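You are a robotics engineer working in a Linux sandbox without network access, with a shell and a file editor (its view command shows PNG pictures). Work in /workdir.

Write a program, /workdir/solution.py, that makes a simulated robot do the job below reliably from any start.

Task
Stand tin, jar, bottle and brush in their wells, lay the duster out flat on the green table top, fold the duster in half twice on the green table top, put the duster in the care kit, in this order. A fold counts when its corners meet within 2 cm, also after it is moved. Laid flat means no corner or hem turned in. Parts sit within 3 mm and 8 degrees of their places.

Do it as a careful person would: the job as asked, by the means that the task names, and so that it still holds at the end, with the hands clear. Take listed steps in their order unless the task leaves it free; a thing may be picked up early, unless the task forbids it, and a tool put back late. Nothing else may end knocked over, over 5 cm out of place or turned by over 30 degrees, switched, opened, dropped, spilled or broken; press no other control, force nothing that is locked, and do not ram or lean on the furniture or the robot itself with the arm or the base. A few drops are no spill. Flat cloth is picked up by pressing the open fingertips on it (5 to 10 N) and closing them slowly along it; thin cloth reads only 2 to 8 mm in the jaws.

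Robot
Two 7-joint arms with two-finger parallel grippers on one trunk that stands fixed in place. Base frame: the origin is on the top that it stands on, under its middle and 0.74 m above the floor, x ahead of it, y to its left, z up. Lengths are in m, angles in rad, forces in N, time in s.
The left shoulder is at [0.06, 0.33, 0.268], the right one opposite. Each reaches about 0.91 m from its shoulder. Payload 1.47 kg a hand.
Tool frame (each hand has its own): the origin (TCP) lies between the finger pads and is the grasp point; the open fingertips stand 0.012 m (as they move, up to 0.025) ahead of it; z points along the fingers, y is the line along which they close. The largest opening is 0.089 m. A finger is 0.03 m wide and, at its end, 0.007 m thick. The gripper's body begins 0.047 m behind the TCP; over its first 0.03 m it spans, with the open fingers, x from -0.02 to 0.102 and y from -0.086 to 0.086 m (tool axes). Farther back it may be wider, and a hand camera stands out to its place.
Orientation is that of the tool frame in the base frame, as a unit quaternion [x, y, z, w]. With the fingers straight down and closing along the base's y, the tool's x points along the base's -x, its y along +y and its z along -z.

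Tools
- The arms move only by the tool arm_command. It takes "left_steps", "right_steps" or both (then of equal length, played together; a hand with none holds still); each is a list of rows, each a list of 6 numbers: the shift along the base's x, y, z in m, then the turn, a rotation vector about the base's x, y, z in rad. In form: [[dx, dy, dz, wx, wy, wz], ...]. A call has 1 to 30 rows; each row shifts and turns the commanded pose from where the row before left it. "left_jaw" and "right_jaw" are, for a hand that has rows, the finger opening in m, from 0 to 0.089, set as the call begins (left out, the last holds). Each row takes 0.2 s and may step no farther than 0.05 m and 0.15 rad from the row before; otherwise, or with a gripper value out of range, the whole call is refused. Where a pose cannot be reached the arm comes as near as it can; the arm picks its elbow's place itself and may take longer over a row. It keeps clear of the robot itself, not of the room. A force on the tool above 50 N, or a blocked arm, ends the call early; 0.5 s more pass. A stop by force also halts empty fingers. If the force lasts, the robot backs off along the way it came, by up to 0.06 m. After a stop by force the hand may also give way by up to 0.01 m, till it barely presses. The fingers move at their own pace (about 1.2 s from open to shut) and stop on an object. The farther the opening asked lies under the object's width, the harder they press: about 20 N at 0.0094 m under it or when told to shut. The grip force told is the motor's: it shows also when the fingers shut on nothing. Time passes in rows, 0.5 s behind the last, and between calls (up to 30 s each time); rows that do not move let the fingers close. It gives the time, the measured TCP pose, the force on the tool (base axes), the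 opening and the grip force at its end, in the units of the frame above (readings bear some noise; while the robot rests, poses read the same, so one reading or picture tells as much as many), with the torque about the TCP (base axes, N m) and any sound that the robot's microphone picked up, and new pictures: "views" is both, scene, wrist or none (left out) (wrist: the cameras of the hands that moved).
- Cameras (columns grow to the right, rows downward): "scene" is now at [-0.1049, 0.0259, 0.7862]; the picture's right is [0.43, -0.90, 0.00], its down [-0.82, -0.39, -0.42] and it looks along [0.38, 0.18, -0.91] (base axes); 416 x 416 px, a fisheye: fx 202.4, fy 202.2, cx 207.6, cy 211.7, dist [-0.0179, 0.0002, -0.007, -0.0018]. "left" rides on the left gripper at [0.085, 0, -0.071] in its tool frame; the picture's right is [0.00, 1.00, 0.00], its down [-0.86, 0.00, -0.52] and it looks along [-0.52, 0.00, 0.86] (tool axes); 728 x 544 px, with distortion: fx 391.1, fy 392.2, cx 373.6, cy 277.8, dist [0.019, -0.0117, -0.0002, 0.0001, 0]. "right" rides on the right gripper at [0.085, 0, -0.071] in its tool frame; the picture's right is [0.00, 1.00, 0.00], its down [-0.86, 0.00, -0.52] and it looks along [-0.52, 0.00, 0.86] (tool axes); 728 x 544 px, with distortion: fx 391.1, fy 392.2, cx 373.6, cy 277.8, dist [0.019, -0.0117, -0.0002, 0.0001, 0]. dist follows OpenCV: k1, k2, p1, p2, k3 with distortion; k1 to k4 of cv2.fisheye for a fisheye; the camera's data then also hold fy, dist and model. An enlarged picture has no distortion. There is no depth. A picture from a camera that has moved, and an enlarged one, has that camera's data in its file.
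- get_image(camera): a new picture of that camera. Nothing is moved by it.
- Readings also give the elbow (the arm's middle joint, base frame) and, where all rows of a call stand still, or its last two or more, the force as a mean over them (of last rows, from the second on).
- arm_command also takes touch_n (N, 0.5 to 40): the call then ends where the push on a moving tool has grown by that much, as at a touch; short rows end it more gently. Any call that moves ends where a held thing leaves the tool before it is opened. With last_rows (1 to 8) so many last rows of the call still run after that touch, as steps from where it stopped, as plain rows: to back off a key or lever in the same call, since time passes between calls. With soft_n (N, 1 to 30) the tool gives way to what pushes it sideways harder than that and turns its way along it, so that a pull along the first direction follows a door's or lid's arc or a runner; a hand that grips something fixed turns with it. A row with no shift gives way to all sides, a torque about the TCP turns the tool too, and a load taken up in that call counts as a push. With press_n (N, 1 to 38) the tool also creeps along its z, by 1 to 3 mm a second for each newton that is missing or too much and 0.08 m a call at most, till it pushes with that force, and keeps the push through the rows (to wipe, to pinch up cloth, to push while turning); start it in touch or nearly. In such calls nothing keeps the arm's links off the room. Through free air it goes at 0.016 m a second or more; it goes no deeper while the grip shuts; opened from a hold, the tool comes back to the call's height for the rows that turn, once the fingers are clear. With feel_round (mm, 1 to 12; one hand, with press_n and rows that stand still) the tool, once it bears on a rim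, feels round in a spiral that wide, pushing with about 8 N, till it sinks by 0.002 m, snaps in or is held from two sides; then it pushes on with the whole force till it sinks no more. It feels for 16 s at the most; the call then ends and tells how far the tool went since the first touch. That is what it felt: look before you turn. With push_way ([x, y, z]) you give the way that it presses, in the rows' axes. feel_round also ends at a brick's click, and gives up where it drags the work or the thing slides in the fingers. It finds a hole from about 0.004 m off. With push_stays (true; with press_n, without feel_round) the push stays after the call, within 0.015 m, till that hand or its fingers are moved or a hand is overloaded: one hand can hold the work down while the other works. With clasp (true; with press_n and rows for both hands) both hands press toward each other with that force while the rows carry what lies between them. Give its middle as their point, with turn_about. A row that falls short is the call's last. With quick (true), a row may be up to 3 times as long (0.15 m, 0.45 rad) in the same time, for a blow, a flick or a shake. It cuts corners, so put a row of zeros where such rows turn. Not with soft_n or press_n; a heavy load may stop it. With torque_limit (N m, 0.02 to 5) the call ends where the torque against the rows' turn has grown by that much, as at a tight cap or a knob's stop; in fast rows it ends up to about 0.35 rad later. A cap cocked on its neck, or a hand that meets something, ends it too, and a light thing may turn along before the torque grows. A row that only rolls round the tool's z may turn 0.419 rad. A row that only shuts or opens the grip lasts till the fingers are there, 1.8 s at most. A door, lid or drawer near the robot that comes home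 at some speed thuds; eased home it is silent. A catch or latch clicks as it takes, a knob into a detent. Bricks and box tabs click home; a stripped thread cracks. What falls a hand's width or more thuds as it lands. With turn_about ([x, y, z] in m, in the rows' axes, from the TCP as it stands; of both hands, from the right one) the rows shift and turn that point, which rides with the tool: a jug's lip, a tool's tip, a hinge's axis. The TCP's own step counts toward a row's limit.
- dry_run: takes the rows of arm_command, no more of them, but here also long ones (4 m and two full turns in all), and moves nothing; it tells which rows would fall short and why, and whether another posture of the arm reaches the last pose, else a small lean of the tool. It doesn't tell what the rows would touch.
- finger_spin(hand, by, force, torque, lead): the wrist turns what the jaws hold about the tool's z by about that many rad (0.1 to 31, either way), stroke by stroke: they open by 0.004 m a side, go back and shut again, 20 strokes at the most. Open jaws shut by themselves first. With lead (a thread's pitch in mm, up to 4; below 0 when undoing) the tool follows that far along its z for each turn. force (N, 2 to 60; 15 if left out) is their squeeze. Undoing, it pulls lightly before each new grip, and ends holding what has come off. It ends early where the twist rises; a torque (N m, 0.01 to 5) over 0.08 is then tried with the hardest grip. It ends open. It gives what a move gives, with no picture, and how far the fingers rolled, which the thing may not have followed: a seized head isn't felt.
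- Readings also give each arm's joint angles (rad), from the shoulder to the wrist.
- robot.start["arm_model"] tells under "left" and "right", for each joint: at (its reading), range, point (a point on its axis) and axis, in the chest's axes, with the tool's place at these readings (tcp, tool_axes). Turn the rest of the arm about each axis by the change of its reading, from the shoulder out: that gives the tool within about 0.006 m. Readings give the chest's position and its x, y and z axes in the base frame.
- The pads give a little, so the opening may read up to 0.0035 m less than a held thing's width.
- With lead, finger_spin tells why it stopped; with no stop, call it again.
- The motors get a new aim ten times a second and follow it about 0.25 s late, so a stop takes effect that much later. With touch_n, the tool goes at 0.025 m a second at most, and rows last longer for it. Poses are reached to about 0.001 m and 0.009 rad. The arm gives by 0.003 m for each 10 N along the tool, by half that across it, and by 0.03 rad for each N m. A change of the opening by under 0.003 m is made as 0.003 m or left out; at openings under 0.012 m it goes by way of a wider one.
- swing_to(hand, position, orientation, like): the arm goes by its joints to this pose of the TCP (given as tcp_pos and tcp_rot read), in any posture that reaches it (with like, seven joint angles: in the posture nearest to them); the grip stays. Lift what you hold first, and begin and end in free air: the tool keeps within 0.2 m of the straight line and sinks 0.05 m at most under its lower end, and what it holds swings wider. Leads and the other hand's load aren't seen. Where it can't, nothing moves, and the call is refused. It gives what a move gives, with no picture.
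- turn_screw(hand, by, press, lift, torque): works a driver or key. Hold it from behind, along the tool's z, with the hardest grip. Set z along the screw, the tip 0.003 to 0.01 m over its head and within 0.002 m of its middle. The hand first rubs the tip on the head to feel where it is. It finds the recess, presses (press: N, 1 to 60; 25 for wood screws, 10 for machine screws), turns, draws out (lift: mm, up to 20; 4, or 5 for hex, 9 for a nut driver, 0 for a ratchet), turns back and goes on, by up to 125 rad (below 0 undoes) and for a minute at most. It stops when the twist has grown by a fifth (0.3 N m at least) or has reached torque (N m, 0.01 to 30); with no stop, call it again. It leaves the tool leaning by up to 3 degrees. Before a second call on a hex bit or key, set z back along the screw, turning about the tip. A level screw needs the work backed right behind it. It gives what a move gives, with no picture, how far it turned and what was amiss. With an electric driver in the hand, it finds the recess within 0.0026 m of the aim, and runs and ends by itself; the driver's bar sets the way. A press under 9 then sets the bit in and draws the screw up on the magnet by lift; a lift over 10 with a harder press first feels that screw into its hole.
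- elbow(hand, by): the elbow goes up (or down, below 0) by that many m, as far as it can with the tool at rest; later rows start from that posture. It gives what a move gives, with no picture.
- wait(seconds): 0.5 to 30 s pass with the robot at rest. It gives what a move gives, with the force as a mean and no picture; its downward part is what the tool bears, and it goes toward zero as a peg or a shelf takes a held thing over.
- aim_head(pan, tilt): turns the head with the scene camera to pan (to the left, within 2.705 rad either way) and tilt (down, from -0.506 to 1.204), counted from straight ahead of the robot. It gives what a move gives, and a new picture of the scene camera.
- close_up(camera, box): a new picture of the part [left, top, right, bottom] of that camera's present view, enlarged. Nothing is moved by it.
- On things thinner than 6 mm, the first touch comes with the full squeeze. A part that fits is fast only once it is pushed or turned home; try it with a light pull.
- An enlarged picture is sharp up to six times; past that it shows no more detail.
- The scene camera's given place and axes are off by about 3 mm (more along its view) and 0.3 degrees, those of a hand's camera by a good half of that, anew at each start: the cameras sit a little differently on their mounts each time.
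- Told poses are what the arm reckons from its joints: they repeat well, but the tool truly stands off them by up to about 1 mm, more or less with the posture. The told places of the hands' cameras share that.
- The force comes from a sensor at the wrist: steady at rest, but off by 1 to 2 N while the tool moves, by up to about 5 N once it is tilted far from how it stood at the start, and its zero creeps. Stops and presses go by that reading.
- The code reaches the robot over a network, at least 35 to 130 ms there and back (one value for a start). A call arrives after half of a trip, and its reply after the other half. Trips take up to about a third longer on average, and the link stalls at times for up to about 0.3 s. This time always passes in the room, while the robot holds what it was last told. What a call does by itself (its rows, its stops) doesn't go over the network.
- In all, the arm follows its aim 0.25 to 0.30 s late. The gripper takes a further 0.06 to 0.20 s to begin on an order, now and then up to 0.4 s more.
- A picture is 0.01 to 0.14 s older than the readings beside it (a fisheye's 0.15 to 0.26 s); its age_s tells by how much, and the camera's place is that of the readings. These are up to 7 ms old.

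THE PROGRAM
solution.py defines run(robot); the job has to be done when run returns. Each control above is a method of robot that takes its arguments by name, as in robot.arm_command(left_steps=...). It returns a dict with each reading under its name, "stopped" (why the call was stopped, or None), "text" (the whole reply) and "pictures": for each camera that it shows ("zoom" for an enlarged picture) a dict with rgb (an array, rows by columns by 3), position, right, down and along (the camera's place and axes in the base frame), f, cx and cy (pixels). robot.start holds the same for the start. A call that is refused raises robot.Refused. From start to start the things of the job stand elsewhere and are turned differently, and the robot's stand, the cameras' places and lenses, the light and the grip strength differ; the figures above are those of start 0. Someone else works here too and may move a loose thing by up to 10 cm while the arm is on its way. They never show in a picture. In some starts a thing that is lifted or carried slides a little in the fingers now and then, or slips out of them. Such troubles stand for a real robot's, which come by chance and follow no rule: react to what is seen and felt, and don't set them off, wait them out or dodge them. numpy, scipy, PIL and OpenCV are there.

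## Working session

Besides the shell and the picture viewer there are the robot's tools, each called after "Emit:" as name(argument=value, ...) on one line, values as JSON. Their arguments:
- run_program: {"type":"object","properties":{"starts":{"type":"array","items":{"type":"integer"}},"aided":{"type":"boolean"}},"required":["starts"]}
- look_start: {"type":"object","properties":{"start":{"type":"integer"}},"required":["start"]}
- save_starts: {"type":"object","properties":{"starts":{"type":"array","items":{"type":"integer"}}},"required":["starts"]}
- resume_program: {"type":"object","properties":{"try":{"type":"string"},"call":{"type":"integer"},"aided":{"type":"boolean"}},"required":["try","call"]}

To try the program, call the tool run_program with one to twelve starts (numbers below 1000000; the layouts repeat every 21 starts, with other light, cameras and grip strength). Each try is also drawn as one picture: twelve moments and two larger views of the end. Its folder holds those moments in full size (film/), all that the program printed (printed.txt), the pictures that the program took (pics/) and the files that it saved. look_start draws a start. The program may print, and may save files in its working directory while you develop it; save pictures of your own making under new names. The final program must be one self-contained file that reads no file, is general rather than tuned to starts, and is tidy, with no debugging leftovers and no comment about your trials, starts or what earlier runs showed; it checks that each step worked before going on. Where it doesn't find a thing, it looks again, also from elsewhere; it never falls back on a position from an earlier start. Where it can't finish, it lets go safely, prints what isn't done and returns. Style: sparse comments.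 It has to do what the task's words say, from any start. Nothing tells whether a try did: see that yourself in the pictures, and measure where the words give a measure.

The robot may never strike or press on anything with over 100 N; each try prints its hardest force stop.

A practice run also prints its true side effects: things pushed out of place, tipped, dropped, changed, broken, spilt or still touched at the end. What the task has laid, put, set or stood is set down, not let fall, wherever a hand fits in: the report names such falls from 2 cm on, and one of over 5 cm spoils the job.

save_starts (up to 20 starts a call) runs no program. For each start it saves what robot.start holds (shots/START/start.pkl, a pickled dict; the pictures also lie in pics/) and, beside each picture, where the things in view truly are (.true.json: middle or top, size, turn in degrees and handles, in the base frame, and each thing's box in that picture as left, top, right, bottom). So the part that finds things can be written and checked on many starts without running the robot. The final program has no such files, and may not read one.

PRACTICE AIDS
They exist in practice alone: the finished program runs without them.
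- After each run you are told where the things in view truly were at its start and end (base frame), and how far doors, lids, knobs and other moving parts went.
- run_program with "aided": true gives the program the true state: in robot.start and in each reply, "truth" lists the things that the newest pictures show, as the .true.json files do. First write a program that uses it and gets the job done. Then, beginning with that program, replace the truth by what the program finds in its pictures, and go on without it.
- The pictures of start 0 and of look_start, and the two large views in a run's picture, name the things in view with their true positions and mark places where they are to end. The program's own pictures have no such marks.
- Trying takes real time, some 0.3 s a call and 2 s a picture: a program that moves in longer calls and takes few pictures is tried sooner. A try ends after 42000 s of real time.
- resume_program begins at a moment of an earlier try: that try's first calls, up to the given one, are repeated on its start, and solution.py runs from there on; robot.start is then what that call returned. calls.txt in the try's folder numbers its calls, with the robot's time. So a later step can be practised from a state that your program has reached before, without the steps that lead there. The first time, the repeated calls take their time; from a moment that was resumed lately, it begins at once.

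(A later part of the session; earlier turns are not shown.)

```bash
cd /workdir && ls -la . src dev && wc -l src/*.py && cat src/10_head.py src/20_arm.py
```

```text
.:
total 40
drwxr-xr-x   9 agent agent 4096 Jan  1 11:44 .
drwxr-xr-x  22 root  root  4096 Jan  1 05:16 ..
drwxr-xr-x   3 agent agent 4096 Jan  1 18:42 dev
drwxr-xr-x   2 agent agent 4096 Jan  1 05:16 pics
drwxr-xr-x 112 agent agent 4096 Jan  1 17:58 runs
drwxr-xr-x  28 agent agent 4096 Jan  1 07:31 shots
-rw-r--r--   1 agent agent  492 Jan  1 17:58 solution.py
drwxr-xr-x   2 agent agent 4096 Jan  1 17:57 src
drwxr-xr-x   3 agent agent 4096 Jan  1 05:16 start0
drwxr-xr-x   2 agent agent 4096 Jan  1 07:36 viz

dev:
total 156
drwxr-xr-x 3 agent agent 4096 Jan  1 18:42 .
drwxr-xr-x 9 agent agent 4096 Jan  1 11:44 ..
drwxr-xr-x 2 agent agent 4096 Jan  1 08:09 __pycache__
-rw-r--r-- 1 agent agent 1629 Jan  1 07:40 body.py
-rw-r--r-- 1 agent agent 5965 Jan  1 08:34 bundle.py
-rw-r--r-- 1 agent agent 1488 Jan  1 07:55 colours.py
-rw-r--r-- 1 agent agent 1318 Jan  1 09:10 cshow.py
-rwxr-xr-x 1 agent agent  425 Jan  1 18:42 ctx.sh
-rw-r--r-- 1 agent agent 1504 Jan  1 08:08 edgecol.py
-rw-r--r-- 1 agent agent 3726 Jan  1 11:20 exp.py
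-rw-r--r-- 1 agent agent 2143 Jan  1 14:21 fake.py
-rw-r--r-- 1 agent agent 2214 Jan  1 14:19 feas.py
-rw-r--r-- 1 agent agent  905 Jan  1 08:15 find1.py
-rw-r--r-- 1 agent agent 1866 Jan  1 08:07 fit1.py
-rw-r--r-- 1 agent agent  492 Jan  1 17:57 full.py
-rw-r--r-- 1 agent agent 1499 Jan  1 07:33 geo.py
-rw-r--r-- 1 agent agent 3347 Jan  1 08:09 harness.py
-rw-r--r-- 1 agent agent 1112 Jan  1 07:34 kin.py
-rw-r--r-- 1 agent agent 1142 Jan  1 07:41 kitmeas.py
-rw-r--r-- 1 agent agent 5114 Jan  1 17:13 lay.py
-rw-r--r-- 1 agent agent 5477 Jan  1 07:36 lib.py
-rw-r--r-- 1 agent agent 2019 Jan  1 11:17 lshow.py
-rw-r--r-- 1 agent agent  607 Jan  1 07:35 mont.py
-rwxr-xr-x 1 agent agent  297 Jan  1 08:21 notes.sh
-rw-r--r-- 1 agent agent 9249 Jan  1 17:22 old_flatten.txt
-rw-r--r-- 1 agent agent 6123 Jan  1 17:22 old_hands.txt
-rw-r--r-- 1 agent agent 1865 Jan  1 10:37 oshow.py
-rw-r--r-- 1 agent agent  923 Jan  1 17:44 pin.py
-rw-r--r-- 1 agent agent 1410 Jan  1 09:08 seat1.py
-rw-r--r-- 1 agent agent 1579 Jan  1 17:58 smoke.py
-rwxr-xr-x 1 agent agent  273 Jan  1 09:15 tr.sh
-rw-r--r-- 1 agent agent 3214 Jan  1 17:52 watch.py
-rw-r--r-- 1 agent agent  519 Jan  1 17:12 zs.py

src:
total 108
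drwxr-xr-x 2 agent agent  4096 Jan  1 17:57 .
drwxr-xr-x 9 agent agent  4096 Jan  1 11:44 ..
-rw-r--r-- 1 agent agent  2432 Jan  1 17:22 10_head.py
-rw-r--r-- 1 agent agent  6546 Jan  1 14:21 20_arm.py
-rw-r--r-- 1 agent agent 13015 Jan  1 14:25 30_rig.py
-rw-r--r-- 1 agent agent  9419 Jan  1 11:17 40_view.py
-rw-r--r-- 1 agent agent  6457 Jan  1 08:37 45_models.py
-rw-r--r-- 1 agent agent  7136 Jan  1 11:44 50_lookout.py
-rw-r--r-- 1 agent agent 14047 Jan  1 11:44 60_items.py
-rw-r--r-- 1 agent agent  6253 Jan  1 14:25 65_outline.py
-rw-r--r-- 1 agent agent  7581 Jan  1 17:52 70_hands.py
-rw-r--r-- 1 agent agent 10474 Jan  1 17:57 80_flatten.py
  108 src/10_head.py
  139 src/20_arm.py
  256 src/30_rig.py
  173 src/40_view.py
  135 src/45_models.py
  146 src/50_lookout.py
  278 src/60_items.py
  122 src/65_outline.py
  179 src/70_hands.py
  198 src/80_flatten.py
 1734 total
"""Pack a leather care kit: four things into their wells, then the duster laid flat, folded twice and put in."""
import copy
import functools
import itertools

import cv2
import numpy as np
from scipy import ndimage
from scipy.optimize import least_squares
from scipy.spatial.distance import cdist
from scipy.spatial.transform import Rotation

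HANDS = ("left", "right")
UP = np.array([0.0, 0.0, 1.0])
STILL = [0.0] * 6


class Retry(Exception):
    """A step went wrong in a way that a new look may mend."""


class GiveUp(Exception):
    """The job cannot be finished."""


def other(hand):
    return "right" if hand == "left" else "left"


def wrap(angle):
    return (angle + np.pi) % (2 * np.pi) - np.pi


def norm(v):
    return float(np.linalg.norm(v))


def unit(v):
    return np.asarray(v, float) / (np.linalg.norm(v, axis=-1, keepdims=True) + 1e-12)


def heading(angle):
    return np.array([np.cos(angle), np.sin(angle)])


def angle_of(v):
    return float(np.arctan2(v[1], v[0]))


def perp(v):
    v = np.asarray(v)
    return np.stack([-v[..., 1], v[..., 0]], -1)


def cross2(a, b):
    return a[..., 0] * b[..., 1] - a[..., 1] * b[..., 0]


def at(xy, z):
    xy = np.asarray(xy, float)[..., :2]
    return np.concatenate([xy, np.broadcast_to(z, xy.shape[:-1])[..., None]], -1)


def turned(rotvec):
    return cv2.Rodrigues(np.asarray(rotvec, float))[0]


def rotvec_of(R):
    return Rotation.from_matrix(R).as_rotvec()


def placed(points, pose):
    """Points of a thing's own frame, for the thing at pose (x, y, yaw)."""
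    points = np.array(points, float)
    points[..., :2] = points[..., :1] * heading(pose[2]) + points[..., 1:2] * perp(heading(pose[2])) + pose[:2]
    return points


def local(points, pose):
    d = np.asarray(points, float)[..., :2] - pose[:2]
    return np.stack([d @ heading(pose[2]), d @ perp(heading(pose[2]))], -1)


def down(yaw, pitch=0.0):
    """Fingers down, the camera's side toward yaw; pitch tips the fingers toward that side."""
    return turned(yaw * UP) @ turned([0, -pitch, 0]) @ np.diag([1.0, -1.0, -1.0])


def upright(xy, yaw=0.0, z=0.0):
    return at(xy, z), turned(yaw * UP)


def lean(R):
    return float(np.arccos(np.clip(abs(R[2, 2]), 0, 1)))


def compose(a, b):
    return a[0] + a[1] @ b[0], a[1] @ b[1]


def inverse(a):
    return -a[1].T @ a[0], a[1].T


def tip_length(opening):
    return np.sqrt(0.055 ** 2 - (opening / 2 - 0.009) ** 2) - 0.03


# ---------------------------------------------------------------- arms and clearance

def beads(*bars):
    """Spheres (x, y, z, radius) along bars given as (start, end, radius, count)."""
    return np.vstack([np.c_[np.linspace(a, b, n), np.full(n, r)] for a, b, r, n in bars])


def hand_spheres(p, R, opening):
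    w, tip = opening / 2, tip_length(opening)
    bars = [((0.045, 0, -0.095), (0.075, 0, -0.078), 0.01, 3), ((0.086, 0, -0.066), (0.086, 0, -0.066), 0.021, 1),
            ((0, -0.02, -0.105), (0, 0.02, -0.105), 0.04, 2)]
    for s in (-1, 1):
        bars += [((-0.011, s * (w + 0.003), tip - 0.004), (0.011, s * (w + 0.003), tip - 0.004), 0.004, 4),
                 ((-0.008, s * (w + 0.006), tip - 0.02), (0.008, s * (w + 0.006), tip - 0.02), 0.008, 2),
                 ((0, s * (w + 0.012), tip - 0.04), (0, s * (w + 0.024), tip - 0.064), 0.015, 3),
                 ((0, s * (w / 2 + 0.044), -0.068), (0, s * 0.045, -0.09), 0.018, 2)]
    s = beads(*bars)
    s[:, :3] = s[:, :3] @ R.T + p
    return s


TRUNK = beads(((0, 0, 0.03), (0, 0, 0.09), 0.05, 3), ((0.04, 0, 0.12), (0.04, 0, 0.12), 0.035, 1),
              ((-0.005, 0, 0.13), (-0.11, 0, 0.76), 0.028, 18))
ARM_BEADS = 27
LENS = np.array([0.085, 0.0, -0.071])


def gap(a, b):
    return float((cdist(a[:, :3], b[:, :3]) - a[:, 3:] - b[:, 3]).min()) if len(a) and len(b) else 1.0


class Arm:
    def __init__(self, model, chest):
        self.q0, self.limits = np.array(model["at"]), np.array(model["range"])
        self.points, self.axes = np.array(model["point"]) + chest, unit(model["axis"])
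        self.tcp = np.array(model["tcp"]) + chest
        self.tool = Rotation.from_matrix(np.array(model["tool_axes"]).T).as_matrix()
        self.shoulder = self.points[1]
        self.side = np.sign(self.shoulder[1])

    def fk(self, q):
        R, t, P, A = np.eye(3), np.zeros(3), np.empty((7, 3)), np.empty((7, 3))
        for i in range(7):
            P[i], A[i] = R @ self.points[i] + t, R @ self.axes[i]
            R = R @ turned(self.axes[i] * (q[i] - self.q0[i]))
            t = P[i] - R @ self.points[i]
        return R @ self.tcp + t, R @ self.tool, P, A

    def bearing(self, p):
        return angle_of(np.asarray(p)[:2] - self.shoulder[:2])

    def reach(self, p):
        return norm(np.asarray(p)[:2] - self.shoulder[:2])

    def converge(self, q, p, R, swivel=None, rounds=6):
        """Least joint motion from q to the pose; with swivel, the elbow leans that far toward the trunk."""
        for _ in range(rounds):
            p0, R0, P, A = self.fk(q)
            J = np.vstack([np.cross(A, p0 - P).T, 0.3 * A.T])
            e = np.r_[p - p0, 0.3 * cv2.Rodrigues(R @ R0.T)[0].ravel()]
            if swivel is not None:
                ahead = unit(P[5] - P[1])
                normal = turned(self.side * swivel * ahead) @ unit(np.cross(UP, ahead))
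                J = np.vstack([J, 0.3 * (np.cross(A, P[3] - P) @ normal) * (np.arange(7) < 3)])
                e = np.r_[e, -0.2 * normal @ (P[3] - P[1])]
            if norm(e) < 3e-4:
                return q
            dq = J.T @ np.linalg.solve(J @ J.T + 1e-5 * np.eye(len(e)), e)
            q = q + dq * min(1.0, 0.4 / np.abs(dq).max())
        return None

    def posture(self, p, R, swivel):
        """Elbow-up joint angles for a pose, or None."""
        wrist = p - 0.247 * R[:, 2]
        far = np.clip(self.reach(wrist) / 0.65, 0, 1)
        q = np.array([-self.side * self.bearing(wrist), 1.6 * far ** 2 - 0.7, 0.0, 2.9 - 1.7 * far, 0.0, 1.0, 0.0])
        q[6] = rotvec_of(self.fk(q)[1].T @ R)[2] * np.sign(self.axes[6] @ self.tool[:, 2])
        q = self.converge(q, p, R, swivel, 30)
        if q is None:
            return None
        q = np.r_[wrap(q[:3]), q[3], wrap(q[4]), q[5], wrap(q[6])]
        flipped = np.r_[wrap(q[0] + np.pi), -q[1], wrap(q[2] + np.pi), q[3:]]
        return min((q, flipped), key=lambda v: abs(v[0]) + abs(v[2]))

    def swivel(self, q):
        P = self.fk(q)[2]
        ahead = unit(P[5] - P[1])
        aside = unit(np.cross(UP, ahead))
        return self.side * np.arctan2((P[1] - P[3]) @ aside, (P[3] - P[1]) @ np.cross(ahead, aside))

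    def tucked(self, q):
        """With the upper arm near upright, the left elbow could swing out to the wall: a posture farther in, or None."""
        if self.side > 0 and abs(q[1]) < 0.4 and self.swivel(q) > 0.15:
            return self.converge(q, *self.fk(q)[:2], self.swivel(q) + 0.2, 20)

    def advance(self, q, p, R):
        tucked = self.tucked(q)
        return self.converge(q if tucked is None else tucked, p, R)

    def slack(self, q):
        return float(min((q - self.limits[:, 0]).min(), (self.limits[:, 1] - q).min(), q[3] - 0.5, 3.13 - q[3]))

    def spheres(self, q, opening):
        """Spheres of the upper arm, of the forearm and of the hand."""
        p, R, P, A = self.fk(q)
        S, E, W = P[1], P[3], P[5]
        up, fore = unit(P[2] - S), A[4] * np.sign(A[4] @ (W - E))
        s, e, bend = -0.095 * self.side * A[1], 0.095 * self.side * A[3], W - 0.26 * fore
        upper = beads((at(S, 0.04), S, 0.048, 6), (S + s, S + s + 0.11 * up, 0.046, 3),
                      (S + 0.13 * up, E, 0.048, 4), (E + e / 2, E + e, 0.046, 2))
        lower = beads((bend + e, bend, 0.045, 3), (W - 0.2 * fore, W, 0.044, 5),
                      (P[6] - 0.09 * R[:, 2], P[6] + 0.02 * R[:, 2], 0.041, 4))
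        return upper, lower, hand_spheres(p, R, opening)


def line(start, *stops, step=0.04, turn=0.13, long_way=False, least=1):
    """Poses along straight legs, without the start; long_way turns the other way about the vertical."""
    poses, (p0, R0) = [], start
    for p, R in stops:
        yaw = wrap(angle_of(R[:, 1]) - angle_of(R0[:, 1]))
        if long_way and abs(yaw) > 0.5:
            yaw -= 2 * np.pi * np.sign(yaw)
        rest = rotvec_of(turned(-yaw * UP) @ R @ R0.T)
        n = int(max(least, np.ceil(norm(p - p0) / step), np.ceil((np.hypot(yaw, norm(rest)) + abs(rest[2])) / turn)))
        poses += [(p0 + (p - p0) * t, turned(yaw * t * UP) @ turned(rest * t) @ R0) for t in np.arange(1, n + 1) / n]
        p0, R0 = p, R
    return poses


def together(start, *stops, **pace):
    """Paths of equal length for the hands of these {hand: pose} stops."""
    paths = {hand: [] for hand in start}
    for a, b in zip((start,) + stops, stops):
        count = max(len(line(a[hand], b[hand], **pace)) for hand in start)
        for hand in start:
            paths[hand] += line(a[hand], b[hand], least=count, **pace)
    return paths
```

```bash
cd /workdir && cat src/30_rig.py
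```

```text
KIT_HALF, KIT_TOP = np.array([0.1525, 0.102]), 0.03
TRAY, TRAY_HALF, TRAY_FLOOR = np.array([0.0505, 0.0]), np.array([0.095, 0.095]), 0.005
INSERT, INSERT_HALF, INSERT_TOP = np.array([-0.0985, 0.0]), np.array([0.047, 0.095]), 0.024
WELL_FLOOR, WELL_PLAY = 0.012, 0.00075


class Rig:
    """The robot, with what is known of the room and moves that keep clear of it."""

    def __init__(self, robot):
        self.robot, self.state = robot, dict(robot.start)
        chest = np.array(self.state["chest position"])
        self.arms = {h: Arm(self.state["arm_model"][h], chest) for h in HANDS}
        self.aims = {hand: self.pose(hand) for hand in HANDS}
        self.table = None
        self.kit, self.berth, self.leeway = None, 0.0, 0.0
        self.things = {}

    def call(self, name, **arguments):
        reply = getattr(self.robot, name)(**arguments)
        self.state.update(reply)
        if "clock" in reply:
            for hand in HANDS:
                self.follow(hand, reply.get("stopped") or "press_n" in arguments)
        if "passed its limit" in reply["text"]:
            hand = "left" if "(left hand)" in reply["text"] else "right"
            self.things[f"bump {len(self.things)}"] = hand_spheres(*self.pose(hand), self.opening(hand))
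            raise Retry(f"the {hand} hand met something")
        return reply

    def follow(self, hand, lost):
        """Rows add to the commanded pose, and the readings scatter round it: keep a mean."""
        (p, R), (now, S) = self.aims[hand], self.pose(hand)
        turn = rotvec_of(S @ R.T)
        share = 1.0 if lost or norm(now - p) > 0.0025 or norm(turn) > 0.02 else 0.25
        self.aims[hand] = p + share * (now - p), turned(share * turn) @ R

    def pose(self, hand):
        return np.array(self.state[hand + "_tcp_pos"]), Rotation.from_quat(self.state[hand + "_tcp_rot"]).as_matrix()

    def joints(self, hand):
        return np.array(self.state[hand + "_joint angles"])

    def opening(self, hand):
        return self.state[hand + "_opening"]

    def force(self, hand):
        return np.array(self.state[hand + "_contact_force"])

    def ground(self, s):
        """Height of what lies under each sphere."""
        if self.kit is None:
            return np.zeros(len(s))
        where, r = local(s, self.kit), s[:, 3:]
        height = np.where((np.abs(where) < KIT_HALF + r + self.berth).all(1), KIT_TOP, 0.0)
        height[(np.abs(where - TRAY) < TRAY_HALF - r).all(1)] = TRAY_FLOOR
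        height[(np.abs(where - INSERT) < INSERT_HALF - r).all(1)] = INSERT_TOP
        return height

    def room(self, hand, q, opening, partner=None, ignore=None):
        """Spare clearance of a posture, below zero where it is too near to anything."""
        arm = self.arms[hand]
        upper, lower, tool = arm.spheres(q, opening)
        if partner is None:
            partner = self.body(other(hand))
        moving = np.vstack([upper[5:], lower, tool])
        things = [s for name, s in self.things.items() if name != ignore]
        wide = min(self.table[3] - 0.005 - (moving[:, 1] + moving[:, 3]).max(),
                   gap(moving, TRUNK) - 0.015, gap(moving, partner) - 0.01,
                   gap(tool, partner[:ARM_BEADS]) - 0.035, gap(moving[:-len(tool)], partner[ARM_BEADS:]) - 0.035,
                   gap(np.vstack([lower[3:], tool]), upper[:9]) - 0.01)
        return min(wide + self.leeway, (arm.slack(q) - 0.04) / 10,
                   (tool[:, :2] - tool[:, 3:] - [-0.06, min(self.table[2], -0.4) - 0.11]).min(),
                   self.table[1] + 0.12 - (tool[:, 0] + tool[:, 3]).max(),
                   gap(tool, np.vstack(things)) - 0.004 if things else 1.0,
                   (tool[:, 2] - tool[:, 3] * 0.9 - self.ground(tool)).min() + 0.002,
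                   (lower[:, 2] - lower[:, 3]).min() - 0.05)

    def body(self, hand, q=None, opening=None):
        return np.vstack(self.arms[hand].spheres(self.joints(hand) if q is None else q,
                                                 self.opening(hand) if opening is None else opening))

    def trace(self, hand, q, poses, opening, partner=None, ignore=None):
        """The postures along a path, or None if one is out of reach or too near to something."""
        partner = self.body(other(hand)) if partner is None else partner
        floor, postures = min(0.0, self.room(hand, q, opening, partner, ignore) - 0.001), []
        for p, R in poses:
            q = self.arms[hand].advance(q, p, R)
            if q is None or self.room(hand, q, opening, partner, ignore) < floor:
                return None
            postures.append(q)
        return postures

    def trace_both(self, paths, start=None, opening=0.01, strict=False, give=0.0):
        """The postures at the end of paths played together, or None."""
        def room():
            return min(self.room(hand, q[hand], opening, self.body(other(hand), q[other(hand)], opening)) for hand in paths)

        q = {hand: self.joints(hand) for hand in HANDS} | (start or {})
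        floor = 0.0 if strict else min(-give, room() - 0.001)
        for poses in zip(*paths.values()):
            for hand, pose in zip(paths, poses):
                q[hand] = self.arms[hand].advance(q[hand], *pose)
                if q[hand] is None:
                    return None
            if room() < floor:
                return None
        return q

    def postures(self, hand, p, R, opening, partner=None, ignore=None):
        for swivel in (0.8, 1.0, 0.55, 0.3, 0.0, -0.3) if hand == "left" else (0.0, -0.35, 0.35, -0.7, 0.7):
            q = self.arms[hand].posture(p, R, swivel)
            if q is None:
                return
            if self.room(hand, q, opening, partner, ignore) >= 0:
                yield q

    def set_elbow(self, hand, q):
        now, wanted = (self.arms[hand].fk(v)[2][3, 2] for v in (self.joints(hand), q))
        self.call("elbow", hand=hand, by=float(wanted - now))

    def rows_ahead(self, path):
        """Tuck the left elbow in if need be; gives how many poses of its path it can follow before it needs that again."""
        arm, q = self.arms["left"], self.joints("left")
        tucked = arm.tucked(q)
        if tucked is not None and self.room("left", tucked, self.opening("left")) > -0.01:
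            self.set_elbow("left", tucked)
            q = self.joints("left")
        for count, pose in enumerate(path, 1):
            q = arm.converge(q, *pose)
            if q is None or arm.tucked(q) is not None:
                return count
        return len(path)

    def glide(self, paths, jaws=None, **options):
        """Follow poses with one hand or both; the paths are of equal length."""
        while True:
            count = self.rows_ahead(paths["left"][:30]) if "left" in paths else 30
            arguments = {hand + "_jaw": float(w) for hand, w in (jaws or {}).items()}
            for hand, path in paths.items():
                chain = [self.aims[hand]] + path[:count]
                rows = np.array([np.r_[b[0] - a[0], rotvec_of(b[1] @ a[1].T)] for a, b in zip(chain, chain[1:])])
                rows[0] /= max(1.0, norm(rows[0, :3]) / 0.0495, norm(rows[0, 3:]) / 0.149)
                arguments[hand + "_steps"], self.aims[hand] = rows.tolist(), chain[-1]
            reply = self.call("arm_command", **arguments, **options)
            paths, jaws = {hand: path[count:] for hand, path in paths.items()}, None
            if reply["stopped"] or not all(paths.values()):
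                return reply

    def move(self, hand, p, R=None, step=0.04, jaw=None, **options):
        start = self.aims[hand]
        path = line(start, (np.asarray(p, float), start[1] if R is None else R), step=step)
        return self.glide({hand: path}, None if jaw is None else {hand: jaw}, **options)

    def shift(self, hand, by, **options):
        return self.move(hand, self.aims[hand][0] + by, **options)

    def set_jaws(self, jaws, rows=1, **options):
        arguments = {hand + "_steps": [STILL] * rows for hand in jaws}
        return self.call("arm_command", **arguments, **{hand + "_jaw": float(w) for hand, w in jaws.items()}, **options)

    def arrived(self, hand, p, R, within=0.006):
        now = self.pose(hand)
        return norm(now[0] - p) < within and norm(rotvec_of(now[1] @ R.T)) < 0.06

    def travel(self, hand, p, R, jaw=None, suits=lambda q: True):
        """Take an empty hand to a pose, in a posture that suits what is to follow. False if there is no way."""
        def go(*goal):
            return self.go_straight(hand, *goal) or self.go_by_joints(hand, *goal)

        def squeeze(*goal):
            self.leeway = 0.01
            try:
                return go(*goal)
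            finally:
                self.leeway = 0.0

        arm, goal = self.arms[hand], (np.asarray(p, float), R, jaw, suits)
        if go(*goal):
            return True
        if not any(suits(q) for q in self.postures(hand, *goal[:2], jaw or self.opening(hand))):
            return False
        hubs = [(at(arm.shoulder[:2] + 0.36 * heading(way), 0.25), down(way)) for way in (arm.bearing(p), -0.2 * arm.side)]
        return (self.get_clear(hand) and go(*goal) or any(go(*hub) and go(*goal) for hub in hubs)
                or squeeze(*goal) or any(squeeze(*hub) and squeeze(*goal) for hub in hubs))

    def get_clear(self, hand):
        """Ease a cramped arm away from what it is near, by small moves. False if none was needed or found."""
        def room(q):
            return -1.0 if q is None else self.room(hand, q, self.opening(hand))

        arm, moved = self.arms[hand], False
        for _ in range(6):
            (p, R), q = self.aims[hand], self.joints(hand)
            steps = [0.02 * unit(np.array(way)) for way in itertools.product((-1, 0, 1), (-1, 0, 1), (0, 1)) if any(way)]
            step = max(steps, key=lambda s: room(arm.converge(q, p + s, R)) + 0.05 * s[2])
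            raised = arm.converge(q, p, R, arm.swivel(q) - np.clip(arm.swivel(q), -0.2, 0.2), 20)
            gains = [room(v) - room(q) for v in (arm.converge(q, p + step, R), raised)]
            if room(q) > 0.02 or max(gains) < 0.001:
                break
            moved = True
            if gains[0] > gains[1]:
                self.shift(hand, step)
            else:
                self.set_elbow(hand, raised)
        return moved

    def go_straight(self, hand, p, R, jaw=None, suits=lambda q: True):
        start, opening = self.pose(hand), max(self.opening(hand), jaw or 0.0)
        near = norm(start[0][:2] - p[:2]) < 0.03 and norm(rotvec_of(R @ start[1].T)) < 0.4
        for level, long_way in itertools.product((0.0,) * near + (0.14, 0.22), (False, True)):
            top = max(level, min(start[0][2], p[2]))
            stops = [(at(start[0], top), start[1])] * bool(start[0][2] < top - 0.005)
            stops += [(at(p, top), R)] * bool(p[2] < top - 0.005)
            path = line(start, *stops, (p, R), long_way=long_way)
            postures = self.trace(hand, self.joints(hand), path, opening)
            if postures and self.room(hand, postures[-1], jaw or opening) >= 0 and suits(postures[-1]):
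                self.glide({hand: path}, None if jaw is None else {hand: jaw})
                return self.arrived(hand, p, R) and suits(self.joints(hand))
        return False

    def go_by_joints(self, hand, p, R, jaw=None, suits=lambda q: True):
        opening = jaw or self.opening(hand)
        for level in (0.17, 0.24, 0.32):
            top = (at(p, max(p[2], level)), R)
            descent = line(top, (p, R))
            for q in self.postures(hand, *top, opening):
                postures = self.trace(hand, q, descent, opening)
                if postures and suits(postures[-1]) and self.swing(hand, q, *top, level):
                    if self.trace(hand, self.joints(hand), descent, opening):
                        self.move(hand, p, R, jaw=jaw)
                        return self.arrived(hand, p, R) and suits(self.joints(hand))
        return False

    def swing(self, hand, goal, p, R, level):
        start, opening, partner = self.pose(hand), self.opening(hand), self.body(other(hand))
        rise = line(start, (at(start[0], max(start[0][2], level)), start[1]))
        postures = self.trace(hand, self.joints(hand), rise, opening)
        if not postures:
            return False
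        q, arm = postures[-1], self.arms[hand]
        floor = min(0.0, self.room(hand, q, opening) - 0.002)
        for t in np.linspace(0, 1, 14):
            between = q + t * (goal - q)
            if self.room(hand, between, opening, partner) < floor or arm.fk(between)[0][2] < 0.13:
                return False
        if start[0][2] < level - 0.005:
            self.glide({hand: rise})
        try:
            self.call("swing_to", hand=hand, position=p.tolist(), like=goal.tolist(),
                      orientation=Rotation.from_matrix(R).as_quat().tolist())
        except self.robot.Refused:
            return False
        return self.arrived(hand, p, R)
```

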